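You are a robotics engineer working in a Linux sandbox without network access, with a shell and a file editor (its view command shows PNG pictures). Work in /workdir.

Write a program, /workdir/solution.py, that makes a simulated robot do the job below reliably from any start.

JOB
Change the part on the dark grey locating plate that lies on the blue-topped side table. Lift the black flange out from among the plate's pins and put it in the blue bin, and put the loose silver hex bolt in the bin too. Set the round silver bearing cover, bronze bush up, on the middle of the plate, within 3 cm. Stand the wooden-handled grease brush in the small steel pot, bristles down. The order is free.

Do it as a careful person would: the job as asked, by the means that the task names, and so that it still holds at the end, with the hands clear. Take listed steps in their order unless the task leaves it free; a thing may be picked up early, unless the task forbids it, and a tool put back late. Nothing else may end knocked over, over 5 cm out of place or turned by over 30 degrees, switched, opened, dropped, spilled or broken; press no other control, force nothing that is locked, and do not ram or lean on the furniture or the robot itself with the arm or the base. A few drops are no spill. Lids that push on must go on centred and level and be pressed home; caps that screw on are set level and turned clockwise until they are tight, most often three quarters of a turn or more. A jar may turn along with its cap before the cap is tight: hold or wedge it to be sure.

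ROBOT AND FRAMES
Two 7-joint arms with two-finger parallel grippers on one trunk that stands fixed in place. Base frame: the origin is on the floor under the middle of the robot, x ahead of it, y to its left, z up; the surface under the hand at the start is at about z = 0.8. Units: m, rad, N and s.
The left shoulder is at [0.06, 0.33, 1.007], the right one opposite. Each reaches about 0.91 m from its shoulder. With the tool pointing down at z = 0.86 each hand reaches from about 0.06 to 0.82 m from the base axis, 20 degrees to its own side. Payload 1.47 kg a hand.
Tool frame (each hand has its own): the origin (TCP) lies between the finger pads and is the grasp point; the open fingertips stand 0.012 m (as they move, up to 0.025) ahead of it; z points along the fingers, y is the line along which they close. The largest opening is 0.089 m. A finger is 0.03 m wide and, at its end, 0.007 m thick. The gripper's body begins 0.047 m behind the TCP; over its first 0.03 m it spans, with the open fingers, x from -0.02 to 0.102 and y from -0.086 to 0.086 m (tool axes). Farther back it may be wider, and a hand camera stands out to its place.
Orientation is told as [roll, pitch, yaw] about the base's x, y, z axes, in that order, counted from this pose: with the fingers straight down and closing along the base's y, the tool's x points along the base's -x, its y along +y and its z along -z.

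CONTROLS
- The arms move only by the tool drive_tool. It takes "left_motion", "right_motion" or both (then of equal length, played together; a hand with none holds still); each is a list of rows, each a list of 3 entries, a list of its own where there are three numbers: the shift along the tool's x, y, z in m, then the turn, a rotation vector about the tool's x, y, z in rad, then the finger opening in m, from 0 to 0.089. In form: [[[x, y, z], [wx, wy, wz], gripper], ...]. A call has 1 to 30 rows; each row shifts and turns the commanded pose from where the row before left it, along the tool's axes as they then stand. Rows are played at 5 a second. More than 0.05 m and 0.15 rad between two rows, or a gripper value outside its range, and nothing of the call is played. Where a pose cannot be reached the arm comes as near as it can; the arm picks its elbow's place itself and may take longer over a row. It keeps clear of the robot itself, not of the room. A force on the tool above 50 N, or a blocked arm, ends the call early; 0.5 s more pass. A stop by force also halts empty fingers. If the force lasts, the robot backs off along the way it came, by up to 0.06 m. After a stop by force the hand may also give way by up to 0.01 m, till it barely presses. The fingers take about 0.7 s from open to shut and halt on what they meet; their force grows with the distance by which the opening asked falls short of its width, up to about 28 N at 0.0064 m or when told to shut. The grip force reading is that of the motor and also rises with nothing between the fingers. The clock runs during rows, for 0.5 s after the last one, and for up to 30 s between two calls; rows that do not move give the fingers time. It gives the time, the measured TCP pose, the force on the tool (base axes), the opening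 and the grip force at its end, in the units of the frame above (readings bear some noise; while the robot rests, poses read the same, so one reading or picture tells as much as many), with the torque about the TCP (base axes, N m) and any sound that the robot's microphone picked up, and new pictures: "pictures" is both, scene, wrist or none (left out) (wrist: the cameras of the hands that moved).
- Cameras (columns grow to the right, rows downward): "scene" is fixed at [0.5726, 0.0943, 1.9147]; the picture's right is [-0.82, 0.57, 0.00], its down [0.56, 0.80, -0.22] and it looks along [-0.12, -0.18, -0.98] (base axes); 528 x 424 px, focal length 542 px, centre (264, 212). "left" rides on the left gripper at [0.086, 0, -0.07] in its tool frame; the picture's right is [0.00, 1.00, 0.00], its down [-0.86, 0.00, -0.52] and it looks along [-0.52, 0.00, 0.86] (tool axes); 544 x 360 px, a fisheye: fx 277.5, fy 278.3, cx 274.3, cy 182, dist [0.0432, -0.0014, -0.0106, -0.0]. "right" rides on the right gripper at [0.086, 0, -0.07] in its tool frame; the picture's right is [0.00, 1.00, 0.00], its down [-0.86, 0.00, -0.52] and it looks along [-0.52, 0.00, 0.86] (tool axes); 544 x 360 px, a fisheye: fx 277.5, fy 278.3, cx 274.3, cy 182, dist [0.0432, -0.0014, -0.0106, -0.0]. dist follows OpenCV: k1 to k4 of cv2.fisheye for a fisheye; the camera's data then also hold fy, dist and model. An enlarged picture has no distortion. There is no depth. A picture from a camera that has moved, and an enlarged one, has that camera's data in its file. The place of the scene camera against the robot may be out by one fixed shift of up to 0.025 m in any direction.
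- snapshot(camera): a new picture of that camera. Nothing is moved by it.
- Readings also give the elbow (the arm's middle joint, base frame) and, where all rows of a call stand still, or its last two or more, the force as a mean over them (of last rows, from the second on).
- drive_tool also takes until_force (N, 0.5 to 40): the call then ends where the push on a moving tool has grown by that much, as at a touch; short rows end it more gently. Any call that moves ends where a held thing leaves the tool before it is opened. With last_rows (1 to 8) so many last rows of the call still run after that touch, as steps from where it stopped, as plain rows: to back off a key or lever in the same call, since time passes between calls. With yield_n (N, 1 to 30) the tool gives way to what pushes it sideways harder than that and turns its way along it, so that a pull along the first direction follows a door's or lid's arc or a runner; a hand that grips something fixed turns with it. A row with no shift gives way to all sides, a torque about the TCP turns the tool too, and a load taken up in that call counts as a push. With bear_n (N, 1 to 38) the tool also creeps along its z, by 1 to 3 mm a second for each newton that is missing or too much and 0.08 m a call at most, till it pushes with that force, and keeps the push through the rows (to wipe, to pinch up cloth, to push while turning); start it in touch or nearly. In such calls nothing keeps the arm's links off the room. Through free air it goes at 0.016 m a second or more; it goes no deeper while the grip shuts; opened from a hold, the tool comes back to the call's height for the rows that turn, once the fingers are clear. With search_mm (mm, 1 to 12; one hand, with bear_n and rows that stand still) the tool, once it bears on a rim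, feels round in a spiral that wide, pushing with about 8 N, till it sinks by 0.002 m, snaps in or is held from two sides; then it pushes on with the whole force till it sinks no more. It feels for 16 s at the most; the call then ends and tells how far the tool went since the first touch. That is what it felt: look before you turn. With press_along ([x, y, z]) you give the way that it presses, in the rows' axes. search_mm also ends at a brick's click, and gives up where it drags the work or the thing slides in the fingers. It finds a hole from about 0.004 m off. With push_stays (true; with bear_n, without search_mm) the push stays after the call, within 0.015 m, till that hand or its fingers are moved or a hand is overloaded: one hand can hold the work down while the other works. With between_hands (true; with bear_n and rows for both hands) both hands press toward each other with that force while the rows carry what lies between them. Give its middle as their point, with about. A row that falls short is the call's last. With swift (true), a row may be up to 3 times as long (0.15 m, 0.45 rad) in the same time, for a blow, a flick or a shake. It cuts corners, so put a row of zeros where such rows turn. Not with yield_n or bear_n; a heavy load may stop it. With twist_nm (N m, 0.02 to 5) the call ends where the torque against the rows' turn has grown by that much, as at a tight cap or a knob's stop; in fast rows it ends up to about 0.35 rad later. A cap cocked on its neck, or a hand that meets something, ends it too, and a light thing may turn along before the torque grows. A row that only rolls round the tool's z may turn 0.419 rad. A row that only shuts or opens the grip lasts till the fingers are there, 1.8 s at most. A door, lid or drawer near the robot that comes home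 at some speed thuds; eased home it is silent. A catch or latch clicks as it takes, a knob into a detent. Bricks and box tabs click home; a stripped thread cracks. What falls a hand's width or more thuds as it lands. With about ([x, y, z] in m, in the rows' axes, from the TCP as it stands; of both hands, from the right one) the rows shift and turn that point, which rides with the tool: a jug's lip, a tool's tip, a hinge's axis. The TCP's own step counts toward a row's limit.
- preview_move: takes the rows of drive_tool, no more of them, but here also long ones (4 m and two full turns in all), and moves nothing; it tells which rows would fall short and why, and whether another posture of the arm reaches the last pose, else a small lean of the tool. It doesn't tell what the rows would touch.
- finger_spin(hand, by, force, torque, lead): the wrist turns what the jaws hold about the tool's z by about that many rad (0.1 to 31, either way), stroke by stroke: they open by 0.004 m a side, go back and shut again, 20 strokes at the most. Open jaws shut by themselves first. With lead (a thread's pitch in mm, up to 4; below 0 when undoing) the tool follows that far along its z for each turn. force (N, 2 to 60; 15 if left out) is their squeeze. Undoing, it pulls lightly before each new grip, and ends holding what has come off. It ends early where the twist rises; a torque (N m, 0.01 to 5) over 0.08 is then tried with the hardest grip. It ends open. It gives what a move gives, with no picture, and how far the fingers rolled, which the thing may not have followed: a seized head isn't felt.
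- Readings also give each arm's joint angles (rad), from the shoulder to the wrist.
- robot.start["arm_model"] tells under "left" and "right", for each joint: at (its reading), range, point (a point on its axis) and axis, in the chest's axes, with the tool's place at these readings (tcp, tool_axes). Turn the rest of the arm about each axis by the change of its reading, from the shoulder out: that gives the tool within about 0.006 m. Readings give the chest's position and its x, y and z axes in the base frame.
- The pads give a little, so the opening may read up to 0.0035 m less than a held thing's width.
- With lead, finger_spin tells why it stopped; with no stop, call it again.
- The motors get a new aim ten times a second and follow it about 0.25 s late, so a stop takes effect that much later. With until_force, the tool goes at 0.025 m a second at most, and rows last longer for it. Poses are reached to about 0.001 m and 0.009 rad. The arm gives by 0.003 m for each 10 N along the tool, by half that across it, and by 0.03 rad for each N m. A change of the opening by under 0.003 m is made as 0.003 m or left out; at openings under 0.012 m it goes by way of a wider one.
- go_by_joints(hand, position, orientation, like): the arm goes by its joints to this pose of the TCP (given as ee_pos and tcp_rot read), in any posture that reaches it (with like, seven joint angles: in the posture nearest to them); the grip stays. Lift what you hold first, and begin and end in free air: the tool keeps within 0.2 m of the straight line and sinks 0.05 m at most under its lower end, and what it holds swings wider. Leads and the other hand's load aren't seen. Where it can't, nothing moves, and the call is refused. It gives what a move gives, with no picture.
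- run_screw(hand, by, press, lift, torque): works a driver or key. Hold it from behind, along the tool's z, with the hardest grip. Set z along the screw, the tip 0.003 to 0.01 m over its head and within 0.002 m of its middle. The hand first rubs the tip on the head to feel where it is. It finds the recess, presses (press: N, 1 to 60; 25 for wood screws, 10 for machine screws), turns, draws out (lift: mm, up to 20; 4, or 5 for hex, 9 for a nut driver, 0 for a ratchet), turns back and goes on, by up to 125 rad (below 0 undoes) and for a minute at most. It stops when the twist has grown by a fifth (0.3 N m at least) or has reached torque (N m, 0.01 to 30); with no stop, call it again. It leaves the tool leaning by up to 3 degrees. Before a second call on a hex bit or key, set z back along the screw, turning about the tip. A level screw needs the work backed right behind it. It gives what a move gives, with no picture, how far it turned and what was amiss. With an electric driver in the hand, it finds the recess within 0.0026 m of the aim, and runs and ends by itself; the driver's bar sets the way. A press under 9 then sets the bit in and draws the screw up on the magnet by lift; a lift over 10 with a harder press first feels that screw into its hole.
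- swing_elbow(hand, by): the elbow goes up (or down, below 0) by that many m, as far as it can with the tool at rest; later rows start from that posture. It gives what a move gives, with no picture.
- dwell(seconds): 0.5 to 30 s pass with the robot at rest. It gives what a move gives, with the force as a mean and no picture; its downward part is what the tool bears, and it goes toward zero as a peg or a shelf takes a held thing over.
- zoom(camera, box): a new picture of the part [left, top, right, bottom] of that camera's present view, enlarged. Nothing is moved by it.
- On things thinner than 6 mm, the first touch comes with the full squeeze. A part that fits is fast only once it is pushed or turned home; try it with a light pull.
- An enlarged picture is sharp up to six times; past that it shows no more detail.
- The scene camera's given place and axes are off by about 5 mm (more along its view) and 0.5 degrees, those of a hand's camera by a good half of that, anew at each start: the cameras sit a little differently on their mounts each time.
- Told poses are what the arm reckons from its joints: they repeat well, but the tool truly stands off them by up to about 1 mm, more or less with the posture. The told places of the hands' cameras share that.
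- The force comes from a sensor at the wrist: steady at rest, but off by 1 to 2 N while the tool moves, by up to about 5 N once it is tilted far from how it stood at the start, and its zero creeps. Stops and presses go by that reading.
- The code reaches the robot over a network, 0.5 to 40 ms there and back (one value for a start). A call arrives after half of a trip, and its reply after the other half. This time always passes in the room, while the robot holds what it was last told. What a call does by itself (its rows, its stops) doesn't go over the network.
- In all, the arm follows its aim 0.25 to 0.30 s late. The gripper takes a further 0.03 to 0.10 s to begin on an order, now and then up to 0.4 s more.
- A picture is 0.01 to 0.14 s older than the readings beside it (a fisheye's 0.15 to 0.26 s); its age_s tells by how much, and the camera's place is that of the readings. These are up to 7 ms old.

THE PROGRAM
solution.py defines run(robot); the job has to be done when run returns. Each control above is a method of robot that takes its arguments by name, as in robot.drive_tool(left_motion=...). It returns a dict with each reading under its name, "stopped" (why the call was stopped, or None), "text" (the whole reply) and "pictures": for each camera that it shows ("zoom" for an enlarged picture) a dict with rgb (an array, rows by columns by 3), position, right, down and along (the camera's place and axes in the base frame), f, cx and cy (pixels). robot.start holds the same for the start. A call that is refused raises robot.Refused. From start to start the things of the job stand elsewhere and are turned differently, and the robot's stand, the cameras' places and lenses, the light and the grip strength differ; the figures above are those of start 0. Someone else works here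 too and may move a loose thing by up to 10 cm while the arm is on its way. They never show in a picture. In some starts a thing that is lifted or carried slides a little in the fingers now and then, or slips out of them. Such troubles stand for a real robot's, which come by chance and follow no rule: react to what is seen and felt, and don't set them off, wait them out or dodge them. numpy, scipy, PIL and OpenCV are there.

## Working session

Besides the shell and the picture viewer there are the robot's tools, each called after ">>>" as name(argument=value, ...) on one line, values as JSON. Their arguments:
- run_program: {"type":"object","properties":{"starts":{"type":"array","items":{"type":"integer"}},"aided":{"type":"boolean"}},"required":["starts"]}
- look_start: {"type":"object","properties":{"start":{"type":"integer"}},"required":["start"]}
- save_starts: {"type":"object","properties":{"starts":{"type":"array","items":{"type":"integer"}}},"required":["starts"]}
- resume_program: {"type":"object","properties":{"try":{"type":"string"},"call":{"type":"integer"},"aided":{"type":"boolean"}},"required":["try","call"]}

Start 0 reads:
time_s: 0.0
left_ee_pos: [0.3643, 0.1431, 1.2452]
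left_tcp_rot: [-0.002, 0.0, 0.0]
left_force: [0.0, 0.0, 0.0]
left_moment: [0.0, 0.0, 0.0]
left_width: 0.0888
left_grip_force: 0.1
left_joint angles: [0.864, -0.239, -0.239, 1.459, -0.059, 1.915, -2.531]
left_elbow: [0.0569, 0.3529, 1.3039]
right_ee_pos: [0.342, -0.1902, 1.1786]
right_tcp_rot: [0.0, 0.0, 0.0]
right_force: [0.0, 0.0, 0.0]
right_moment: [0.0, 0.0, 0.0]
right_width: 0.0888
right_grip_force: 0.0
right_joint angles: [1.171, -0.55, -0.445, 1.866, -0.232, 1.777, -2.405]
right_elbow: [0.037, -0.4431, 1.2822]
chest position: [-0.0001, 0.0, 1.007]
chest axes: [[1.0, -0.0002, 0.0], [0.0002, 1.0, 0.0], [0.0, 0.0, 1.0]]
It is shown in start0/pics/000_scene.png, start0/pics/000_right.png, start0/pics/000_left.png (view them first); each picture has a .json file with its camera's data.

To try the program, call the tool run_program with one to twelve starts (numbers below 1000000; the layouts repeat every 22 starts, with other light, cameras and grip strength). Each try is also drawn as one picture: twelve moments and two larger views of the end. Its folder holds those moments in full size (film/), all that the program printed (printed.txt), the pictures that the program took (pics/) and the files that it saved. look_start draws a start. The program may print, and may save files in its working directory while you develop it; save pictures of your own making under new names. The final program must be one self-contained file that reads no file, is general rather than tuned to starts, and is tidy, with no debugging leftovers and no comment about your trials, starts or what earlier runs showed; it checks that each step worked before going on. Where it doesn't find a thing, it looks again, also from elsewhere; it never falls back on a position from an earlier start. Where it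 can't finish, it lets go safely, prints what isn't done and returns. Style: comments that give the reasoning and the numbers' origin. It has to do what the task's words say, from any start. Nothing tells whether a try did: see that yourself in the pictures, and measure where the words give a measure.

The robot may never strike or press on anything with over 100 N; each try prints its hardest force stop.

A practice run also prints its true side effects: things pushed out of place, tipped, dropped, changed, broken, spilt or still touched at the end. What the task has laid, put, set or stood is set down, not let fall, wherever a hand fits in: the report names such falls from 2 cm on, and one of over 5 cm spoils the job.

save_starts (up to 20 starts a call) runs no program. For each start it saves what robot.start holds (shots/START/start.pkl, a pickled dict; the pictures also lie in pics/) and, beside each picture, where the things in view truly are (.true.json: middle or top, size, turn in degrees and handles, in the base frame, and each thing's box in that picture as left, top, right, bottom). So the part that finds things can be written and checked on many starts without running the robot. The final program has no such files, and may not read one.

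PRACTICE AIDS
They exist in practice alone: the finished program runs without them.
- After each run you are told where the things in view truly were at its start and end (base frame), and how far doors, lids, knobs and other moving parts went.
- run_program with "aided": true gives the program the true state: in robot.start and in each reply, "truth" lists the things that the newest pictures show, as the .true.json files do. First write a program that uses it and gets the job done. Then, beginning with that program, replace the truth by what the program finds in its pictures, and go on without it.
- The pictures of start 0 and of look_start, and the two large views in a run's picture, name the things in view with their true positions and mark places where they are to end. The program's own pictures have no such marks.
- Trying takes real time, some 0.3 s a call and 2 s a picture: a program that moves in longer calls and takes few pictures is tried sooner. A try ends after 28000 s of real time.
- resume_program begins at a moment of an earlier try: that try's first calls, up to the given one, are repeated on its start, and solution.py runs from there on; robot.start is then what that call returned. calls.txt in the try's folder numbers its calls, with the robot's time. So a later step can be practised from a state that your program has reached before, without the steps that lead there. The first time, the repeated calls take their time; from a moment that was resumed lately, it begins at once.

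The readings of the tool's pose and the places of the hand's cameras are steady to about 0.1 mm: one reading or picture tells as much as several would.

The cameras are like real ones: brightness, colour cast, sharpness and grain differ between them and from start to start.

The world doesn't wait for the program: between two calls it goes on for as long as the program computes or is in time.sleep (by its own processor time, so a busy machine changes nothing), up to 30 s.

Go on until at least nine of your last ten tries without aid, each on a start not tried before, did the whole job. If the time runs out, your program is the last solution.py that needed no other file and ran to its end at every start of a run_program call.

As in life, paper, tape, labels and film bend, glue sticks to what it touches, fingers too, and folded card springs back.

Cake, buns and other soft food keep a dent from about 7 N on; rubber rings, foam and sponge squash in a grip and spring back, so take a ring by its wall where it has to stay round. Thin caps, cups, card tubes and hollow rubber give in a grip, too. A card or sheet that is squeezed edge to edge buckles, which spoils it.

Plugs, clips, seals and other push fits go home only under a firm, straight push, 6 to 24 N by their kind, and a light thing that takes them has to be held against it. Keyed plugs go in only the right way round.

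```bash
cd /workdir; ls -laR . | head -50; cat start0/pics/*.json; nproc; free -g; python3 -c "import cv2, scipy, numpy; print(cv2.__version__, scipy.__version__, numpy.__version__)"; pip list 2>/dev/null
```

```text
.:
total 16
drwxr-xr-x  4 agent agent 4096 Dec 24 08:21 .
drwxr-xr-x 22 root  root  4096 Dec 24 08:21 ..
drwxr-xr-x  2 agent agent 4096 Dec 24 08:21 pics
drwxr-xr-x  3 agent agent 4096 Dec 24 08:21 start0

./pics:
total 8
drwxr-xr-x 2 agent agent 4096 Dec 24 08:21 .
drwxr-xr-x 4 agent agent 4096 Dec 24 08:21 ..

./start0:
total 12
drwxr-xr-x 3 agent agent 4096 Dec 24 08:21 .
drwxr-xr-x 4 agent agent 4096 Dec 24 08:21 ..
drwxr-xr-x 2 agent agent 4096 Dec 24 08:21 pics

./start0/pics:
total 936
drwxr-xr-x 2 agent agent   4096 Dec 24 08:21 .
drwxr-xr-x 3 agent agent   4096 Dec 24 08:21 ..
-rw-r--r-- 1 agent agent    270 Jan  1  1970 000_left.json
-rw-r--r-- 1 agent agent 292926 Jan  1  1970 000_left.png
-rw-r--r-- 1 agent agent    271 Jan  1  1970 000_right.json
-rw-r--r-- 1 agent agent 301338 Jan  1  1970 000_right.png
-rw-r--r-- 1 agent agent    195 Jan  1  1970 000_scene.json
-rw-r--r-- 1 agent agent 336681 Jan  1  1970 000_scene.png
{"position": [0.278, 0.1432, 1.3159], "right": [0.0006, 1.0, -0.0021], "down": [0.8557, 0.0006, 0.5175], "along": [0.5175, -0.0021, -0.8557], "f": 277.5, "cx": 274.3, "cy": 182.0, "fy": 278.3, "dist": [0.0432, -0.0014, -0.0106, -0.0], "model": "fisheye", "age_s": 0.246}{"position": [0.256, -0.1896, 1.2486], "right": [0.002, 1.0, -0.0016], "down": [0.8558, -0.0009, 0.5175], "along": [0.5175, -0.0024, -0.8558], "f": 277.5, "cx": 274.3, "cy": 182.0, "fy": 278.3, "dist": [0.0432, -0.0014, -0.0106, -0.0], "model": "fisheye", "age_s": 0.201}{"position": [0.5726, 0.0943, 1.9147], "right": [-0.8223, 0.569, 0.0], "down": [0.5555, 0.8027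, -0.217], "along": [-0.1235, -0.1784, -0.9762], "f": 541.7, "cx": 264.0, "cy": 212.0, "age_s": 0.11}2
               total        used        free      shared  buff/cache   available
Mem:               3           0           3           0           0           3
Swap:              0           0           0
4.12.0 1.16.1 2.3.5
```

View /workdir/start0/pics/000_scene.png

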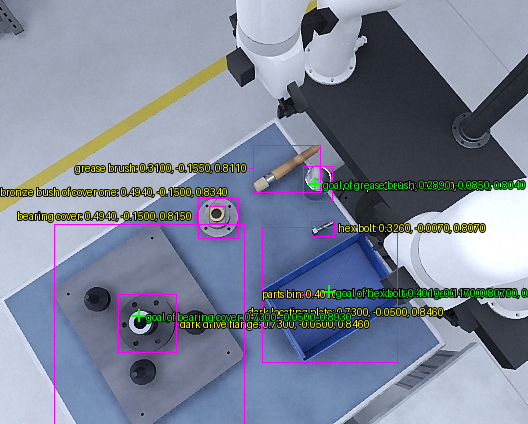

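View /workdir/start0/pics/000_right.png

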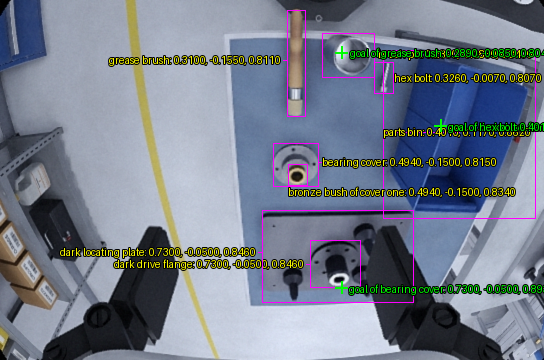

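View /workdir/start0/pics/000_left.png

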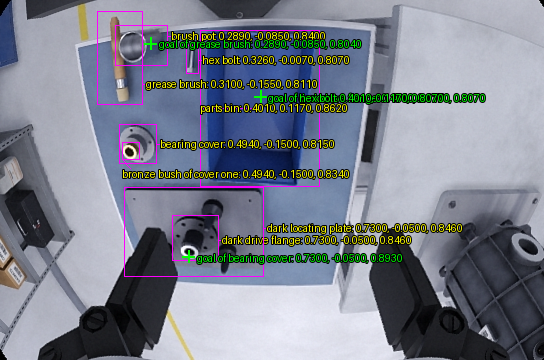

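>>> save_starts(starts=[0,1,2,3,4,5,6,7,8,9,10,11,12,13,14,15,16,17,18,19])

```text
shots/0: start.pkl, pics/000_scene.true.json, pics/000_right.true.json, pics/000_left.true.json
shots/1: start.pkl, pics/000_scene.true.json, pics/000_right.true.json, pics/000_left.true.json
shots/2: start.pkl, pics/000_scene.true.json, pics/000_right.true.json, pics/000_left.true.json
shots/3: start.pkl, pics/000_scene.true.json, pics/000_right.true.json, pics/000_left.true.json
shots/4: start.pkl, pics/000_scene.true.json, pics/000_right.true.json, pics/000_left.true.json
shots/5: start.pkl, pics/000_scene.true.json, pics/000_right.true.json, pics/000_left.true.json
shots/6: start.pkl, pics/000_scene.true.json, pics/000_right.true.json, pics/000_left.true.json
shots/7: start.pkl, pics/000_scene.true.json, pics/000_right.true.json, pics/000_left.true.json
shots/8: start.pkl, pics/000_scene.true.json, pics/000_right.true.json, pics/000_left.true.json
shots/9: start.pkl, pics/000_scene.true.json, pics/000_right.true.json, pics/000_left.true.json
shots/10: start.pkl, pics/000_scene.true.json, pics/000_right.true.json, pics/000_left.true.json
shots/11: start.pkl, pics/000_scene.true.json, pics/000_right.true.json, pics/000_left.true.json
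shots/12: start.pkl, pics/000_scene.true.json, pics/000_right.true.json, pics/000_left.true.json
shots/13: start.pkl, pics/000_scene.true.json, pics/000_right.true.json, pics/000_left.true.json
shots/14: start.pkl, pics/000_scene.true.json, pics/000_right.true.json, pics/000_left.true.json
shots/15: start.pkl, pics/000_scene.true.json, pics/000_right.true.json, pics/000_left.true.json
shots/16: start.pkl, pics/000_scene.true.json, pics/000_right.true.json, pics/000_left.true.json
shots/17: start.pkl, pics/000_scene.true.json, pics/000_right.true.json, pics/000_left.true.json
shots/18: start.pkl, pics/000_scene.true.json, pics/000_right.true.json, pics/000_left.true.json
shots/19: start.pkl, pics/000_scene.true.json, pics/000_right.true.json, pics/000_left.true.json
```

```bash
cd /workdir; ls shots/0 shots/0/pics; cat shots/0/pics/000_scene.true.json; echo; cat shots/0/pics/000_left.true.json; python3 -c "
import pickle
d=pickle.load(open('shots/0/start.pkl','rb'))
for k,v in d.items():
    if k=='pictures':
        for c,p in v.items(): print(c,{a:(b if a!='rgb' else b.shape) for a,b in p.items()})
    else: print(repr(k),repr(v))
"
```

```text
shots/0:
pics
start.pkl

shots/0/pics:
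000_left.json
000_left.png
000_left.true.json
000_right.json
000_right.png
000_right.true.json
000_scene.json
000_scene.png
000_scene.true.json
{"time_s": 0.0, "things": [{"name": "dark drive flange", "centre": [0.73, -0.05, 0.846], "size": [0.112, 0.11, 0.065], "yaw": -90.0, "tilt": 0, "foot_top_z": [0.814, 0.879], "box": [118, 294, 176, 352]}, {"name": "parts bin", "centre": [0.401, 0.117, 0.862], "size": [0.15, 0.235, 0.125], "yaw": -94.0, "tilt": 0, "foot_top_z": [0.8, 0.925], "handles": [[0.287, 0.126, 0.865]], "box": [262, 227, 397, 362]}, {"name": "hex bolt", "centre": [0.326, -0.007, 0.807], "size": [0.019, 0.016, 0.048], "yaw": -90.0, "tilt": 95, "foot_top_z": [0.793, 0.821], "box": [311, 221, 334, 236]}, {"name": "bearing cover", "centre": [0.494, -0.15, 0.815], "size": [0.084, 0.083, 0.03], "yaw": 99.0, "tilt": 0, "foot_top_z": [0.8, 0.83], "box": [198, 198, 238, 238]}, {"name": "dark locating plate", "centre": [0.73, -0.05, 0.846], "size": [0.33, 0.25, 0.092], "yaw": -90.0, "tilt": 0, "foot_top_z": [0.8, 0.892], "box": [54, 224, 244, 424]}, {"name": "grease brush", "centre": [0.31, -0.155, 0.811], "size": [0.024, 0.024, 0.165], "yaw": -90.0, "tilt": 92, "foot_top_z": [0.796, 0.826], "box": [253, 145, 320, 192]}, {"name": "brush pot", "top": [0.289, -0.085, 0.804], "size": [0.034, 0.034], "yaw": 129.0}, {"name": "brush pot", "centre": [0.289, -0.085, 0.84], "size": [0.052, 0.052, 0.08], "yaw": 129.0, "tilt": 0, "foot_top_z": [0.8, 0.88], "box": [303, 166, 332, 201]}, {"name": "bronze bush of cover one", "centre": [0.494, -0.15, 0.834], "moves": "slides", "axis": [0.0, 0.0, -1.0], "now": 0.0, "shut_open": [0.0, 0.014], "box": [209, 206, 225, 223]}]}
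{"time_s": 0.0, "things": [{"name": "dark drive flange", "centre": [0.73, -0.05, 0.846], "size": [0.112, 0.11, 0.065], "yaw": -90.0, "tilt": 0, "foot_top_z": [0.814, 0.879], "box": [172, 215, 218, 260]}, {"name": "parts bin", "centre": [0.401, 0.117, 0.862], "size": [0.15, 0.235, 0.125], "yaw": -94.0, "tilt": 0, "foot_top_z": [0.8, 0.925], "handles": [[0.287, 0.126, 0.865]], "box": [200, 30, 319, 186]}, {"name": "hex bolt", "centre": [0.326, -0.007, 0.807], "size": [0.019, 0.016, 0.048], "yaw": -90.0, "tilt": 95, "foot_top_z": [0.793, 0.821], "box": [186, 45, 198, 73]}, {"name": "bearing cover", "centre": [0.494, -0.15, 0.815], "size": [0.084, 0.083, 0.03], "yaw": 99.0, "tilt": 0, "foot_top_z": [0.8, 0.83], "box": [119, 124, 156, 163]}, {"name": "dark locating plate", "centre": [0.73, -0.05, 0.846], "size": [0.33, 0.25, 0.092], "yaw": -90.0, "tilt": 0, "foot_top_z": [0.8, 0.892], "box": [124, 187, 263, 276]}, {"name": "grease brush", "centre": [0.31, -0.155, 0.811], "size": [0.024, 0.024, 0.165], "yaw": -90.0, "tilt": 92, "foot_top_z": [0.796, 0.826], "box": [97, 11, 142, 104]}, {"name": "brush pot", "top": [0.289, -0.085, 0.804], "size": [0.034, 0.034], "yaw": 129.0}, {"name": "brush pot", "centre": [0.289, -0.085, 0.84], "size": [0.052, 0.052, 0.08], "yaw": 129.0, "tilt": 0, "foot_top_z": [0.8, 0.88], "box": [115, 25, 167, 65]}, {"name": "bronze bush of cover one", "centre": [0.494, -0.15, 0.834], "moves": "slides", "axis": [0.0, 0.0, -1.0], "now": 0.0, "shut_open": [0.0, 0.014], "box": [122, 142, 139, 159]}]}'stopped' None
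'text' 'time_s: 0.0\nleft_ee_pos: [0.3643, 0.1431, 1.2452]\nleft_tcp_rot: [-0.002, 0.0, 0.0]\nleft_force: [0.0, 0.0, 0.0]\nleft_moment: [0.0, 0.0, 0.0]\nleft_width: 0.0888\nleft_grip_force: 0.1\nleft_joint angles: [0.864, -0.239, -0.239, 1.459, -0.059, 1.915, -2.531]\nleft_elbow: [0.0569, 0.3529, 1.3039]\nright_ee_pos: [0.342, -0.1902, 1.1786]\nright_tcp_rot: [0.0, 0.0, 0.0]\nright_force: [0.0, 0.0, 0.0]\nright_moment: [0.0, 0.0, 0.0]\nright_width: 0.0888\nright_grip_force: 0.0\nright_joint angles: [1.171, -0.55, -0.445, 1.866, -0.232, 1.777, -2.405]\nright_elbow: [0.037, -0.4431, 1.2822]\nchest position: [-0.0001, 0.0, 1.007]\nchest axes: [[1.0, -0.0002, 0.0], [0.0002, 1.0, 0.0], [0.0, 0.0, 1.0]]'
'time_s' 0.0
'left_ee_pos' [0.3643, 0.1431, 1.2452]
'left_tcp_rot' [-0.002, 0.0, 0.0]
'left_force' [0.0, 0.0, 0.0]
'left_moment' [0.0, 0.0, 0.0]
'left_width' 0.0888
'left_grip_force' 0.1
'left_joint angles' [0.864, -0.239, -0.239, 1.459, -0.059, 1.915, -2.531]
'left_elbow' [0.0569, 0.3529, 1.3039]
'right_ee_pos' [0.342, -0.1902, 1.1786]
'right_tcp_rot' [0.0, 0.0, 0.0]
'right_force' [0.0, 0.0, 0.0]
'right_moment' [0.0, 0.0, 0.0]
'right_width' 0.0888
'right_grip_force' 0.0
'right_joint angles' [1.171, -0.55, -0.445, 1.866, -0.232, 1.777, -2.405]
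'right_elbow' [0.037, -0.4431, 1.2822]
'chest position' [-0.0001, 0.0, 1.007]
'chest axes' [[1.0, -0.0002, 0.0], [0.0002, 1.0, 0.0], [0.0, 0.0, 1.0]]
scene {'position': array([0.5726, 0.0943, 1.9147]), 'right': array([-0.8223,  0.569 ,  0.    ]), 'down': array([ 0.5555,  0.8027, -0.217 ]), 'along': array([-0.1235, -0.1784, -0.9762]), 'f': 541.7, 'cx': 264.0, 'cy': 212.0, 'age_s': 0.11, 'rgb': (424, 528, 3)}
right {'position': array([ 0.256 , -0.1896,  1.2486]), 'right': array([ 0.002 ,  1.    , -0.0016]), 'down': array([ 0.8558, -0.0009,  0.5175]), 'along': array([ 0.5175, -0.0024, -0.8558]), 'f': 277.5, 'cx': 274.3, 'cy': 182.0, 'fy': 278.3, 'dist': array([ 0.0432, -0.0014, -0.0106, -0.    ]), 'model': 'fisheye', 'age_s': 0.201, 'rgb': (360, 544, 3)}
left {'position': array([0.278 , 0.1432, 1.3159]), 'right': array([ 6.0e-04,  1.0e+00, -2.1e-03]), 'down': array([8.557e-01, 6.000e-04, 5.175e-01]), 'along': array([ 0.5175, -0.0021, -0.8557]), 'f': 277.5, 'cx': 274.3, 'cy': 182.0, 'fy': 278.3, 'dist': array([ 0.0432, -0.0014, -0.0106, -0.    ]), 'model': 'fisheye', 'age_s': 0.246, 'rgb': (360, 544, 3)}
'arm_model' {'left': {'at': [0.86359, -0.23963, -0.23998, 1.45962, -0.05882, 1.91393, -2.53003], 'range': [[-3.05433, 3.05433], [-2.02458, 2.05949], [-3.05433, 3.05433], [-0.05236, 3.15905], [-3.05433, 3.05433], [-1.65806, 3.10669], [-3.05433, 3.05433]], 'point': [[0.06, 0.33, 0.0], [0.06, 0.33, 0.0], [0.0148, 0.3829, 0.2846], [0.0565, 0.3533, 0.2967], [0.3021, 0.1873, 0.485], [0.3021, 0.1873, 0.485], [0.3643, 0.1436, 0.388]], 'axis': [[0.0, 0.0, -1.0], [0.7602, 0.6497, 0.0], [0.1542, -0.1804, -0.9714], [0.5885, 0.8066, -0.0564], [-0.7717, 0.5395, -0.3369], [0.5733, 0.8194, -0.0011], [0.0002, 0.0012, 1.0]], 'slides': [False, False, False, False, False, False, False], 'tcp':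 [0.3643, 0.1434, 0.2382], 'tool_axes': [[-1.0, -0.001, 0.0003], [-0.001, 1.0, -0.0012], [-0.0002, -0.0012, -1.0]]}, 'right': {'at': [1.17094, -0.5503, -0.44541, 1.86506, -0.23213, 1.77692, -2.40524], 'range': [[-3.05433, 3.05433], [-2.02458, 2.05949], [-3.05433, 3.05433], [-0.05236, 3.15905], [-3.05433, 3.05433], [-1.65806, 3.10669], [-3.05433, 3.05433]], 'point': [[0.06, -0.33, 0.0], [0.06, -0.33, 0.0], [0.0004, -0.4711, 0.2498], [0.0369, -0.4427, 0.2745], [0.2859, -0.2412, 0.4183], [0.2859, -0.2412, 0.4183], [0.3422, -0.1901, 0.3213]], 'axis': [[0.0, 0.0, 1.0], [-0.9211, 0.3893, 0.0], [-0.2036, -0.4816, 0.8524], [-0.6883, 0.6896, 0.2253], [0.7254, 0.6573, 0.2043], [-0.6715, 0.741, 0.0], [-0.0003, -0.0002, -1.0]], 'slides': [False, False, False, False, False, False, False], 'tcp': [0.3422, -0.1902, 0.1715], 'tool_axes': [[-1.0, 0.0001, 0.0003], [0.0001, 1.0, -0.0002], [-0.0003, -0.0002, -1.0]]}}
```

>>> save_starts(starts=[20,21,22,23,24,25,26,27,28,29,30,31,32,33,34,35,36,37,38,39])

```text
shots/20: start.pkl, pics/000_scene.true.json, pics/000_right.true.json, pics/000_left.true.json
shots/21: start.pkl, pics/000_scene.true.json, pics/000_right.true.json, pics/000_left.true.json
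shots/22: start.pkl, pics/000_scene.true.json, pics/000_right.true.json, pics/000_left.true.json
shots/23: start.pkl, pics/000_scene.true.json, pics/000_right.true.json, pics/000_left.true.json
shots/24: start.pkl, pics/000_scene.true.json, pics/000_right.true.json, pics/000_left.true.json
shots/25: start.pkl, pics/000_scene.true.json, pics/000_right.true.json, pics/000_left.true.json
shots/26: start.pkl, pics/000_scene.true.json, pics/000_right.true.json, pics/000_left.true.json
shots/27: start.pkl, pics/000_scene.true.json, pics/000_right.true.json, pics/000_left.true.json
shots/28: start.pkl, pics/000_scene.true.json, pics/000_right.true.json, pics/000_left.true.json
shots/29: start.pkl, pics/000_scene.true.json, pics/000_right.true.json, pics/000_left.true.json
shots/30: start.pkl, pics/000_scene.true.json, pics/000_right.true.json, pics/000_left.true.json
shots/31: start.pkl, pics/000_scene.true.json, pics/000_right.true.json, pics/000_left.true.json
shots/32: start.pkl, pics/000_scene.true.json, pics/000_right.true.json, pics/000_left.true.json
shots/33: start.pkl, pics/000_scene.true.json, pics/000_right.true.json, pics/000_left.true.json
shots/34: start.pkl, pics/000_scene.true.json, pics/000_right.true.json, pics/000_left.true.json
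shots/35: start.pkl, pics/000_scene.true.json, pics/000_right.true.json, pics/000_left.true.json
shots/36: start.pkl, pics/000_scene.true.json, pics/000_right.true.json, pics/000_left.true.json
shots/37: start.pkl, pics/000_scene.true.json, pics/000_right.true.json, pics/000_left.true.json
shots/38: start.pkl, pics/000_scene.true.json, pics/000_right.true.json, pics/000_left.true.json
shots/39: start.pkl, pics/000_scene.true.json, pics/000_right.true.json, pics/000_left.true.json
```

```bash
cd /workdir; mkdir -p dev view; cat > dev/common.py <<'E'
import json,pickle,numpy as np,cv2
def load(s): return pickle.load(open(f'/workdir/shots/{s}/start.pkl','rb'))
def truth(s):
    T={}
    for c in ('scene','left','right'):
        for t in json.load(open(f'/workdir/shots/{s}/pics/000_{c}.true.json'))['things']:
            if 'centre' in t: T.setdefault(t['name'],t)
    return T
E
cd dev; python3 -c "
from common import *
for s in range(24):
    T=truth(s); d=load(s)
    print('---',s,d['left_ee_pos'],d['right_ee_pos'],d['left_tcp_rot'],d['right_tcp_rot'],d['chest position'],d['pictures']['scene']['position'],d['pictures']['scene']['f'])
    for n,t in sorted(T.items()): print('   ',n,t['centre'],t.get('size'),t.get('yaw'),t.get('tilt'),t.get('foot_top_z'))
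ims=[]
for s in range(24):
    im=load(s)['pictures']['scene']['rgb'].copy(); cv2.putText(im,str(s),(5,25),0,1,(255,0,0),2); ims.append(im)
for k in range(4):
    g=np.vstack([np.hstack(ims[k*6+i*3:k*6+i*3+3]) for i in range(2)])
    cv2.imwrite(f'../view/sc{k}.png',g[...,::-1])
"
```

```text
--- 0 [0.3643, 0.1431, 1.2452] [0.342, -0.1902, 1.1786] [-0.002, 0.0, 0.0] [0.0, 0.0, 0.0] [-0.0001, 0.0, 1.007] [0.5726 0.0943 1.9147] 541.7
    bearing cover [0.494, -0.15, 0.815] [0.084, 0.083, 0.03] 99.0 0 [0.8, 0.83]
    bronze bush of cover one [0.494, -0.15, 0.834] None None None None
    brush pot [0.289, -0.085, 0.84] [0.052, 0.052, 0.08] 129.0 0 [0.8, 0.88]
    dark drive flange [0.73, -0.05, 0.846] [0.112, 0.11, 0.065] -90.0 0 [0.814, 0.879]
    dark locating plate [0.73, -0.05, 0.846] [0.33, 0.25, 0.092] -90.0 0 [0.8, 0.892]
    grease brush [0.31, -0.155, 0.811] [0.024, 0.024, 0.165] -90.0 92 [0.796, 0.826]
    hex bolt [0.326, -0.007, 0.807] [0.019, 0.016, 0.048] -90.0 95 [0.793, 0.821]
    parts bin [0.401, 0.117, 0.862] [0.15, 0.235, 0.125] -94.0 0 [0.8, 0.925]
--- 1 [0.3587, 0.1576, 1.1817] [0.3524, -0.1706, 1.2024] [0.002, 0.002, -0.002] [0.0, 0.0, 0.0] [-0.0, 0.0001, 1.0071] [0.5333 0.1298 1.9349] 445.0
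    bearing cover [0.542, -0.203, 0.815] [0.084, 0.083, 0.03] 16.0 0 [0.8, 0.83]
    bronze bush of cover one [0.542, -0.203, 0.834] None None None None
    brush pot [0.591, 0.014, 0.84] [0.052, 0.052, 0.08] 152.0 0 [0.8, 0.88]
    dark drive flange [0.78, -0.05, 0.846] [0.112, 0.11, 0.065] -90.0 0 [0.814, 0.879]
    dark locating plate [0.78, -0.05, 0.846] [0.33, 0.25, 0.092] -90.0 0 [0.8, 0.892]
    grease brush [0.36, -0.155, 0.811] [0.024, 0.024, 0.165] -90.0 92 [0.796, 0.826]
    hex bolt [0.376, -0.007, 0.807] [0.019, 0.016, 0.048] -90.0 95 [0.793, 0.821]
    parts bin [0.511, 0.217, 0.862] [0.15, 0.235, 0.125] -14.0 0 [0.8, 0.925]
--- 2 [0.3804, 0.093, 1.172] [0.346, -0.1834, 1.1606] [-0.002, -0.002, 0.0] [0.002, 0.0, 0.0] [0.0, 0.0001, 1.0071] [ 0.6667 -0.2948  1.8715] 377.5
    bearing cover [0.574, -0.046, 0.815] [0.084, 0.083, 0.03] 179.0 0 [0.8, 0.83]
    bronze bush of cover one [0.574, -0.046, 0.834] None None None None
    brush pot [0.51, -0.135, 0.84] [0.052, 0.052, 0.08] -6.0 0 [0.8, 0.88]
    dark drive flange [0.78, -0.1, 0.846] [0.112, 0.11, 0.065] -90.0 0 [0.814, 0.879]
    dark locating plate [0.78, -0.1, 0.846] [0.33, 0.25, 0.092] -90.0 0 [0.8, 0.892]
    grease brush [0.36, -0.205, 0.811] [0.024, 0.024, 0.165] -90.0 92 [0.796, 0.826]
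    hex bolt [0.376, -0.057, 0.807] [0.019, 0.016, 0.048] -90.0 95 [0.793, 0.821]
    parts bin [0.481, 0.119, 0.862] [0.15, 0.235, 0.125] 98.0 0 [0.8, 0.925]
--- 3 [0.3502, 0.1746, 1.1392] [0.348, -0.1792, 1.1562] [0.001, 0.0, 0.0] [0.0, 0.0, -0.001] [0.0, 0.0001, 1.0068] [ 0.7822 -0.1974  1.8664] 342.5
    bearing cover [0.585, -0.181, 0.815] [0.084, 0.083, 0.03] -57.0 0 [0.8, 0.83]
    bronze bush of cover one [0.585, -0.181, 0.834] None None None None
    brush pot [0.541, -0.055, 0.84] [0.052, 0.052, 0.08] 85.0 0 [0.8, 0.88]
    dark drive flange [0.78, -0.05, 0.846] [0.112, 0.11, 0.065] -90.0 0 [0.814, 0.879]
    dark locating plate [0.78, -0.05, 0.846] [0.33, 0.25, 0.092] -90.0 0 [0.8, 0.892]
    grease brush [0.36, -0.155, 0.811] [0.024, 0.024, 0.165] -90.0 92 [0.796, 0.826]
    hex bolt [0.376, -0.007, 0.807] [0.019, 0.016, 0.048] -90.0 95 [0.793, 0.821]
    parts bin [0.45, 0.208, 0.862] [0.15, 0.235, 0.125] 153.0 0 [0.8, 0.925]
--- 4 [0.3699, 0.1298, 1.2233] [0.35, -0.1747, 1.227] [0.0, 0.0, 0.0] [0.0, 0.0, 0.0] [0.0, 0.0001, 1.0071] [0.6347 0.1417 1.9367] 506.8
    bearing cover [0.579, -0.149, 0.815] [0.084, 0.083, 0.03] -46.0 0 [0.8, 0.83]
    dark drive flange [0.78, -0.05, 0.846] [0.112, 0.11, 0.065] -90.0 0 [0.814, 0.879]
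    dark locating plate [0.78, -0.05, 0.846] [0.33, 0.25, 0.092] -90.0 0 [0.8, 0.892]
    grease brush [0.36, -0.155, 0.811] [0.024, 0.024, 0.165] -90.0 92 [0.796, 0.826]
    hex bolt [0.376, -0.007, 0.807] [0.019, 0.016, 0.048] -90.0 95 [0.793, 0.821]
    parts bin [0.535, 0.235, 0.862] [0.15, 0.235, 0.125] 107.0 0 [0.8, 0.925]
--- 5 [0.3858, 0.0659, 1.1538] [0.3479, -0.181, 1.2188] [0.0, 0.0, -0.002] [0.001, 0.0, -0.002] [-0.0, 0.0001, 1.007] [ 0.5517 -0.3657  1.8524] 459.6
    bearing cover [0.478, -0.271, 0.815] [0.084, 0.083, 0.03] 113.0 0 [0.8, 0.83]
    bronze bush of cover one [0.478, -0.271, 0.834] None None None None
    brush pot [0.534, -0.132, 0.84] [0.052, 0.052, 0.08] -141.0 0 [0.8, 0.88]
    dark drive flange [0.73, -0.1, 0.846] [0.112, 0.11, 0.065] -90.0 0 [0.814, 0.879]
    dark locating plate [0.73, -0.1, 0.846] [0.33, 0.25, 0.092] -90.0 0 [0.8, 0.892]
    grease brush [0.31, -0.205, 0.811] [0.024, 0.024, 0.165] -90.0 92 [0.796, 0.826]
    hex bolt [0.326, -0.057, 0.807] [0.019, 0.016, 0.048] -90.0 95 [0.793, 0.821]
    parts bin [0.37, 0.117, 0.862] [0.15, 0.235, 0.125] -49.0 0 [0.8, 0.925]
--- 6 [0.3786, 0.0992, 1.2014] [0.363, -0.1468, 1.1392] [0.0, 0.0, 0.0] [0.0, 0.0, 0.0] [-0.0001, 0.0001, 1.007] [0.7323 0.0436 1.9094] 456.8
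    bearing cover [0.483, -0.172, 0.815] [0.084, 0.083, 0.03] -148.0 0 [0.8, 0.83]
    bronze bush of cover one [0.483, -0.172, 0.834] None None None None
    brush pot [0.508, -0.053, 0.84] [0.052, 0.052, 0.08] -19.0 0 [0.8, 0.88]
    dark drive flange [0.73, -0.1, 0.846] [0.112, 0.11, 0.065] -90.0 0 [0.814, 0.879]
    dark locating plate [0.73, -0.1, 0.846] [0.33, 0.25, 0.092] -90.0 0 [0.8, 0.892]
    grease brush [0.31, -0.205, 0.811] [0.024, 0.024, 0.165] -90.0 92 [0.796, 0.826]
    hex bolt [0.326, -0.057, 0.807] [0.019, 0.016, 0.048] -90.0 95 [0.793, 0.821]
    parts bin [0.473, 0.211, 0.862] [0.15, 0.235, 0.125] 95.0 0 [0.8, 0.925]
--- 7 [0.3684, 0.1326, 1.1696] [0.3416, -0.19, 1.2329] [0.0, 0.0, 0.0] [0.0, 0.001, 0.002] [0.0001, 0.0, 1.0069] [0.5954 0.1336 1.9308] 536.5
    bearing cover [0.506, -0.226, 0.815] [0.084, 0.083, 0.03] 87.0 0 [0.8, 0.83]
    bronze bush of cover one [0.506, -0.226, 0.834] None None None None
    brush pot [0.464, -0.099, 0.84] [0.052, 0.052, 0.08] 111.0 0 [0.8, 0.88]
    dark drive flange [0.73, -0.1, 0.846] [0.112, 0.11, 0.065] -90.0 0 [0.814, 0.879]
    dark locating plate [0.73, -0.1, 0.846] [0.33, 0.25, 0.092] -90.0 0 [0.8, 0.892]
    grease brush [0.31, -0.205, 0.811] [0.024, 0.024, 0.165] -90.0 92 [0.796, 0.826]
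    hex bolt [0.326, -0.057, 0.807] [0.019, 0.016, 0.048] -90.0 95 [0.793, 0.821]
    parts bin [0.452, 0.16, 0.862] [0.15, 0.235, 0.125] -34.0 0 [0.8, 0.925]
--- 8 [0.3561, 0.1628, 1.1903] [0.3554, -0.1637, 1.1797] [0.0, 0.0, 0.0] [0.0, 0.0, 0.0] [-0.0, 0.0, 1.0069] [0.2961 0.0287 1.9036] 440.5
    bearing cover [0.572, -0.213, 0.815] [0.084, 0.083, 0.03] 104.0 0 [0.8, 0.83]
    bronze bush of cover one [0.572, -0.213, 0.834] None None None None
    brush pot [0.567, -0.033, 0.84] [0.052, 0.052, 0.08] -143.0 0 [0.8, 0.88]
    dark drive flange [0.78, -0.05, 0.846] [0.112, 0.11, 0.065] -90.0 0 [0.814, 0.879]
    dark locating plate [0.78, -0.05, 0.846] [0.33, 0.25, 0.092] -90.0 0 [0.8, 0.892]
    grease brush [0.36, -0.155, 0.811] [0.024, 0.024, 0.165] -90.0 92 [0.796, 0.826]
    hex bolt [0.376, -0.007, 0.807] [0.019, 0.016, 0.048] -90.0 95 [0.793, 0.821]
    parts bin [0.488, 0.222, 0.862] [0.15, 0.235, 0.125] 108.0 0 [0.8, 0.925]
--- 9 [0.3759, 0.1105, 1.1782] [0.3574, -0.1601, 1.2416] [0.0, 0.0, 0.0] [0.0, 0.0, 0.0] [-0.0001, -0.0001, 1.007] [0.9023 0.1088 1.8631] 501.8
    bearing cover [0.613, -0.26, 0.815] [0.084, 0.083, 0.03] 12.0 0 [0.8, 0.83]
    brush pot [0.53, -0.042, 0.84] [0.052, 0.052, 0.08] 139.0 0 [0.8, 0.88]
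    dark drive flange [0.83, -0.1, 0.846] [0.112, 0.11, 0.065] -90.0 0 [0.814, 0.879]
    dark locating plate [0.83, -0.1, 0.846] [0.33, 0.25, 0.092] -90.0 0 [0.8, 0.892]
    grease brush [0.41, -0.205, 0.811] [0.024, 0.024, 0.165] -90.0 92 [0.796, 0.826]
    hex bolt [0.426, -0.057, 0.807] [0.019, 0.016, 0.048] -90.0 95 [0.793, 0.821]
    parts bin [0.49, 0.154, 0.862] [0.15, 0.235, 0.125] -25.0 0 [0.8, 0.925]
--- 10 [0.3668, 0.1374, 1.1858] [0.3662, -0.1385, 1.1417] [0.0, -0.002, -0.005] [0.0, 0.0, -0.002] [0.0001, -0.0001, 1.0071] [0.8673 0.0081 1.8653] 411.4
    bearing cover [0.589, -0.158, 0.815] [0.084, 0.083, 0.03] 110.0 0 [0.8, 0.83]
    bronze bush of cover one [0.589, -0.158, 0.834] None None None None
    dark drive flange [0.78, -0.05, 0.846] [0.112, 0.11, 0.065] -90.0 0 [0.814, 0.879]
    dark locating plate [0.78, -0.05, 0.846] [0.33, 0.25, 0.092] -90.0 0 [0.8, 0.892]
    grease brush [0.36, -0.155, 0.811] [0.024, 0.024, 0.165] -90.0 92 [0.796, 0.826]
    hex bolt [0.376, -0.007, 0.807] [0.019, 0.016, 0.048] -90.0 95 [0.793, 0.821]
    parts bin [0.504, 0.163, 0.862] [0.15, 0.235, 0.125] 160.0 0 [0.8, 0.925]
--- 11 [0.3811, 0.0903, 1.2034] [0.3628, -0.1499, 1.1976] [0.0, 0.0, 0.0] [0.002, 0.0, -0.005] [-0.0, 0.0001, 1.0069] [0.7098 0.0979 1.8939] 568.8
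    bearing cover [0.403, -0.234, 0.815] [0.084, 0.083, 0.03] 103.0 0 [0.8, 0.83]
    bronze bush of cover one [0.403, -0.234, 0.834] None None None None
    brush pot [0.606, -0.195, 0.84] [0.052, 0.052, 0.08] 30.0 0 [0.8, 0.88]
    dark drive flange [0.78, -0.05, 0.846] [0.112, 0.11, 0.065] -90.0 0 [0.814, 0.879]
    dark locating plate [0.78, -0.05, 0.846] [0.33, 0.25, 0.092] -90.0 0 [0.8, 0.892]
    grease brush [0.36, -0.155, 0.811] [0.024, 0.024, 0.165] -90.0 92 [0.796, 0.826]
    hex bolt [0.376, -0.007, 0.807] [0.019, 0.016, 0.048] -90.0 95 [0.793, 0.821]
    parts bin [0.5, 0.167, 0.862] [0.15, 0.235, 0.125] -138.0 0 [0.8, 0.925]
--- 12 [0.3501, 0.1757, 1.2023] [0.356, -0.1631, 1.2139] [0.0, -0.002, -0.002] [0.002, 0.0, 0.0] [-0.0001, -0.0, 1.007] [ 0.7933 -0.098   1.8673] 397.3
    bearing cover [0.465, -0.194, 0.815] [0.084, 0.083, 0.03] -43.0 0 [0.8, 0.83]
    bronze bush of cover one [0.465, -0.194, 0.834] None None None None
    brush pot [0.535, 0.019, 0.84] [0.052, 0.052, 0.08] -33.0 0 [0.8, 0.88]
    dark drive flange [0.73, -0.05, 0.846] [0.112, 0.11, 0.065] -90.0 0 [0.814, 0.879]
    dark locating plate [0.73, -0.05, 0.846] [0.33, 0.25, 0.092] -90.0 0 [0.8, 0.892]
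    grease brush [0.31, -0.155, 0.811] [0.024, 0.024, 0.165] -90.0 92 [0.796, 0.826]
    hex bolt [0.326, -0.007, 0.807] [0.019, 0.016, 0.048] -90.0 95 [0.793, 0.821]
    parts bin [0.465, 0.218, 0.862] [0.15, 0.235, 0.125] -18.0 0 [0.8, 0.925]
--- 13 [0.3705, 0.1272, 1.192] [0.3496, -0.1764, 1.222] [0.0, 0.0, 0.0] [0.0, 0.0, -0.002] [-0.0001, -0.0, 1.007] [ 0.6079 -0.1377  1.8955] 365.7
    bearing cover [0.544, -0.22, 0.815] [0.084, 0.083, 0.03] 124.0 0 [0.8, 0.83]
    bronze bush of cover one [0.544, -0.22, 0.834] None None None None
    brush pot [0.483, -0.02, 0.84] [0.052, 0.052, 0.08] -19.0 0 [0.8, 0.88]
    dark drive flange [0.78, -0.05, 0.846] [0.112, 0.11, 0.065] -90.0 0 [0.814, 0.879]
    dark locating plate [0.78, -0.05, 0.846] [0.33, 0.25, 0.092] -90.0 0 [0.8, 0.892]
    grease brush [0.36, -0.155, 0.811] [0.024, 0.024, 0.165] -90.0 92 [0.796, 0.826]
    hex bolt [0.376, -0.007, 0.807] [0.019, 0.016, 0.048] -90.0 95 [0.793, 0.821]
    parts bin [0.471, 0.169, 0.862] [0.15, 0.235, 0.125] 86.0 0 [0.8, 0.925]
--- 14 [0.3737, 0.1168, 1.1999] [0.3589, -0.1554, 1.1759] [0.0, 0.0, 0.0] [0.004, -0.002, 0.0] [-0.0001, -0.0001, 1.007] [0.694  0.2948 1.8635] 518.4
    bearing cover [0.431, -0.104, 0.815] [0.084, 0.083, 0.03] -14.0 0 [0.8, 0.83]
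    bronze bush of cover one [0.431, -0.104, 0.834] None None None None
    brush pot [0.552, -0.126, 0.84] [0.052, 0.052, 0.08] 97.0 0 [0.8, 0.88]
    dark drive flange [0.73, -0.1, 0.846] [0.112, 0.11, 0.065] -90.0 0 [0.814, 0.879]
    dark locating plate [0.73, -0.1, 0.846] [0.33, 0.25, 0.092] -90.0 0 [0.8, 0.892]
    grease brush [0.31, -0.205, 0.811] [0.024, 0.024, 0.165] -90.0 92 [0.796, 0.826]
    hex bolt [0.326, -0.057, 0.807] [0.019, 0.016, 0.048] -90.0 95 [0.793, 0.821]
    parts bin [0.425, 0.148, 0.862] [0.15, 0.235, 0.125] 60.0 0 [0.8, 0.925]
--- 15 [0.3711, 0.1239, 1.2142] [0.3681, -0.1335, 1.1711] [0.0, 0.002, -0.002] [0.0, 0.0, 0.0] [0.0001, 0.0001, 1.0071] [0.7017 0.105  1.8934] 560.2
    bearing cover [0.49, -0.213, 0.815] [0.084, 0.083, 0.03] -11.0 0 [0.8, 0.83]
    bronze bush of cover one [0.49, -0.213, 0.834] None None None None
    brush pot [0.47, -0.038, 0.84] [0.052, 0.052, 0.08] -156.0 0 [0.8, 0.88]
    dark drive flange [0.73, -0.05, 0.846] [0.112, 0.11, 0.065] -90.0 0 [0.814, 0.879]
    dark locating plate [0.73, -0.05, 0.846] [0.33, 0.25, 0.092] -90.0 0 [0.8, 0.892]
    grease brush [0.31, -0.155, 0.811] [0.024, 0.024, 0.165] -90.0 92 [0.796, 0.826]
    hex bolt [0.326, -0.007, 0.807] [0.019, 0.016, 0.048] -90.0 95 [0.793, 0.821]
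    parts bin [0.461, 0.179, 0.862] [0.15, 0.235, 0.125] 160.0 0 [0.8, 0.925]
--- 16 [0.3698, 0.1273, 1.1807] [0.349, -0.1767, 1.1932] [0.002, 0.0, -0.002] [-0.002, 0.004, -0.001] [-0.0001, 0.0001, 1.007] [0.7973 0.1788 1.8834] 549.3
    bearing cover [0.573, -0.102, 0.815] [0.084, 0.083, 0.03] 31.0 0 [0.8, 0.83]
    bronze bush of cover one [0.573, -0.102, 0.834] None None None None
    brush pot [0.453, -0.081, 0.84] [0.052, 0.052, 0.08] -82.0 0 [0.8, 0.88]
    dark drive flange [0.78, -0.05, 0.846] [0.112, 0.11, 0.065] -90.0 0 [0.814, 0.879]
    dark locating plate [0.78, -0.05, 0.846] [0.33, 0.25, 0.092] -90.0 0 [0.8, 0.892]
    grease brush [0.36, -0.155, 0.811] [0.024, 0.024, 0.165] -90.0 92 [0.796, 0.826]
    hex bolt [0.376, -0.007, 0.807] [0.019, 0.016, 0.048] -90.0 95 [0.793, 0.821]
    parts bin [0.401, 0.172, 0.862] [0.15, 0.235, 0.125] 164.0 0 [0.8, 0.925]
--- 17 [0.3786, 0.0995, 1.1575] [0.3645, -0.1425, 1.2255] [-0.002, -0.002, 0.0] [0.002, 0.0, 0.0] [-0.0001, -0.0, 1.007] [0.6939 0.2252 1.9095] 505.9
    bearing cover [0.503, -0.201, 0.815] [0.084, 0.083, 0.03] 89.0 0 [0.8, 0.83]
    bronze bush of cover one [0.503, -0.201, 0.834] None None None None
    brush pot [0.466, -0.004, 0.84] [0.052, 0.052, 0.08] 41.0 0 [0.8, 0.88]
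    dark drive flange [0.78, -0.1, 0.846] [0.112, 0.11, 0.065] -90.0 0 [0.814, 0.879]
    dark locating plate [0.78, -0.1, 0.846] [0.33, 0.25, 0.092] -90.0 0 [0.8, 0.892]
    grease brush [0.36, -0.205, 0.811] [0.024, 0.024, 0.165] -90.0 92 [0.796, 0.826]
    hex bolt [0.376, -0.057, 0.807] [0.019, 0.016, 0.048] -90.0 95 [0.793, 0.821]
    parts bin [0.558, 0.205, 0.862] [0.15, 0.235, 0.125] 101.0 0 [0.8, 0.925]
--- 18 [0.3562, 0.1634, 1.1525] [0.3593, -0.1562, 1.2071] [0.0, 0.0, 0.0] [0.0, 0.0, 0.0] [-0.0, 0.0, 1.0071] [0.6672 0.2931 1.8764] 492.0
    bearing cover [0.544, -0.153, 0.815] [0.084, 0.083, 0.03] 47.0 0 [0.8, 0.83]
    bronze bush of cover one [0.544, -0.153, 0.834] None None None None
    brush pot [0.565, -0.022, 0.84] [0.052, 0.052, 0.08] 120.0 0 [0.8, 0.88]
    dark drive flange [0.78, 0.0, 0.846] [0.112, 0.11, 0.065] -90.0 0 [0.814, 0.879]
    dark locating plate [0.78, 0.0, 0.846] [0.33, 0.25, 0.092] -90.0 0 [0.8, 0.892]
    grease brush [0.36, -0.105, 0.811] [0.024, 0.024, 0.165] -90.0 92 [0.796, 0.826]
    hex bolt [0.376, 0.043, 0.807] [0.019, 0.016, 0.048] -90.0 95 [0.793, 0.821]
    parts bin [0.424, 0.247, 0.862] [0.15, 0.235, 0.125] -96.0 0 [0.8, 0.925]
--- 19 [0.3642, 0.1431, 1.2271] [0.3651, -0.142, 1.1481] [0.0, 0.0, 0.0] [0.0, 0.0, -0.002] [0.0001, -0.0001, 1.0069] [0.7192 0.1505 1.8991] 509.3
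    bearing cover [0.538, -0.202, 0.815] [0.084, 0.083, 0.03] 128.0 0 [0.8, 0.83]
    bronze bush of cover one [0.538, -0.202, 0.834] None None None None
    brush pot [0.46, 0.004, 0.84] [0.052, 0.052, 0.08] 78.0 0 [0.8, 0.88]
    dark drive flange [0.78, -0.05, 0.846] [0.112, 0.11, 0.065] -90.0 0 [0.814, 0.879]
    dark locating plate [0.78, -0.05, 0.846] [0.33, 0.25, 0.092] -90.0 0 [0.8, 0.892]
    grease brush [0.36, -0.155, 0.811] [0.024, 0.024, 0.165] -90.0 92 [0.796, 0.826]
    hex bolt [0.376, -0.007, 0.807] [0.019, 0.016, 0.048] -90.0 95 [0.793, 0.821]
    parts bin [0.43, 0.239, 0.862] [0.15, 0.235, 0.125] -86.0 0 [0.8, 0.925]
--- 20 [0.3779, 0.1018, 1.2055] [0.3423, -0.1896, 1.1798] [0.002, 0.002, 0.002] [0.0, 0.0, 0.0] [0.0002, -0.0001, 1.007] [ 0.4324 -0.0296  1.8938] 475.1
    bearing cover [0.53, -0.207, 0.815] [0.084, 0.083, 0.03] -12.0 0 [0.8, 0.83]
    bronze bush of cover one [0.53, -0.207, 0.834] None None None None
    brush pot [0.535, -0.048, 0.84] [0.052, 0.052, 0.08] 85.0 0 [0.8, 0.88]
    dark drive flange [0.78, -0.05, 0.846] [0.112, 0.11, 0.065] -90.0 0 [0.814, 0.879]
    dark locating plate [0.78, -0.05, 0.846] [0.33, 0.25, 0.092] -90.0 0 [0.8, 0.892]
    grease brush [0.36, -0.155, 0.811] [0.024, 0.024, 0.165] -90.0 92 [0.796, 0.826]
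    hex bolt [0.376, -0.007, 0.807] [0.019, 0.016, 0.048] -90.0 95 [0.793, 0.821]
    parts bin [0.459, 0.104, 0.862] [0.15, 0.235, 0.125] -90.0 0 [0.8, 0.925]
--- 21 [0.3794, 0.0985, 1.1963] [0.3622, -0.1485, 1.2081] [0.002, 0.002, 0.002] [0.0, 0.0, 0.0] [0.0002, -0.0001, 1.007] [0.5196 0.0985 1.9438] 463.9
    bearing cover [0.516, -0.211, 0.815] [0.084, 0.083, 0.03] 63.0 0 [0.8, 0.83]
    bronze bush of cover one [0.516, -0.211, 0.834] None None None None
    brush pot [0.549, -0.052, 0.84] [0.052, 0.052, 0.08] -73.0 0 [0.8, 0.88]
    dark drive flange [0.73, -0.1, 0.846] [0.112, 0.11, 0.065] -90.0 0 [0.814, 0.879]
    dark locating plate [0.73, -0.1, 0.846] [0.33, 0.25, 0.092] -90.0 0 [0.8, 0.892]
    grease brush [0.31, -0.205, 0.811] [0.024, 0.024, 0.165] -90.0 92 [0.796, 0.826]
    hex bolt [0.326, -0.057, 0.807] [0.019, 0.016, 0.048] -90.0 95 [0.793, 0.821]
    parts bin [0.573, 0.22, 0.862] [0.15, 0.235, 0.125] -87.0 0 [0.8, 0.925]
--- 22 [0.3811, 0.0919, 1.2179] [0.3591, -0.1571, 1.1803] [0.0, 0.0, 0.0] [0.0, 0.0, 0.0] [-0.0001, 0.0, 1.0069] [ 0.6142 -0.0077  2.268 ] 549.5
    bearing cover [0.494, -0.15, 0.815] [0.084, 0.083, 0.03] 99.0 0 [0.8, 0.83]
    bronze bush of cover one [0.494, -0.15, 0.834] None None None None
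    brush pot [0.289, -0.085, 0.84] [0.052, 0.052, 0.08] 129.0 0 [0.8, 0.88]
    dark drive flange [0.73, -0.05, 0.846] [0.112, 0.11, 0.065] -90.0 0 [0.814, 0.879]
    dark locating plate [0.73, -0.05, 0.846] [0.33, 0.25, 0.092] -90.0 0 [0.8, 0.892]
    grease brush [0.31, -0.155, 0.811] [0.024, 0.024, 0.165] -90.0 92 [0.796, 0.826]
    hex bolt [0.326, -0.007, 0.807] [0.019, 0.016, 0.048] -90.0 95 [0.793, 0.821]
    parts bin [0.401, 0.117, 0.862] [0.15, 0.235, 0.125] -94.0 0 [0.8, 0.925]
--- 23 [0.3467, 0.1825, 1.2254] [0.3498, -0.1765, 1.1892] [-0.002, -0.002, 0.0] [0.0, 0.0, 0.0] [0.0, -0.0, 1.007] [0.6637 0.3599 1.8708] 509.1
    bearing cover [0.542, -0.203, 0.815] [0.084, 0.083, 0.03] 16.0 0 [0.8, 0.83]
    bronze bush of cover one [0.542, -0.203, 0.834] None None None None
    dark drive flange [0.78, -0.05, 0.846] [0.112, 0.11, 0.065] -90.0 0 [0.814, 0.879]
    dark locating plate [0.78, -0.05, 0.846] [0.33, 0.25, 0.092] -90.0 0 [0.8, 0.892]
    grease brush [0.36, -0.155, 0.811] [0.024, 0.024, 0.165] -90.0 92 [0.796, 0.826]
    hex bolt [0.376, -0.007, 0.807] [0.019, 0.016, 0.048] -90.0 95 [0.793, 0.821]
    parts bin [0.511, 0.217, 0.862] [0.15, 0.235, 0.125] -14.0 0 [0.8, 0.925]
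```

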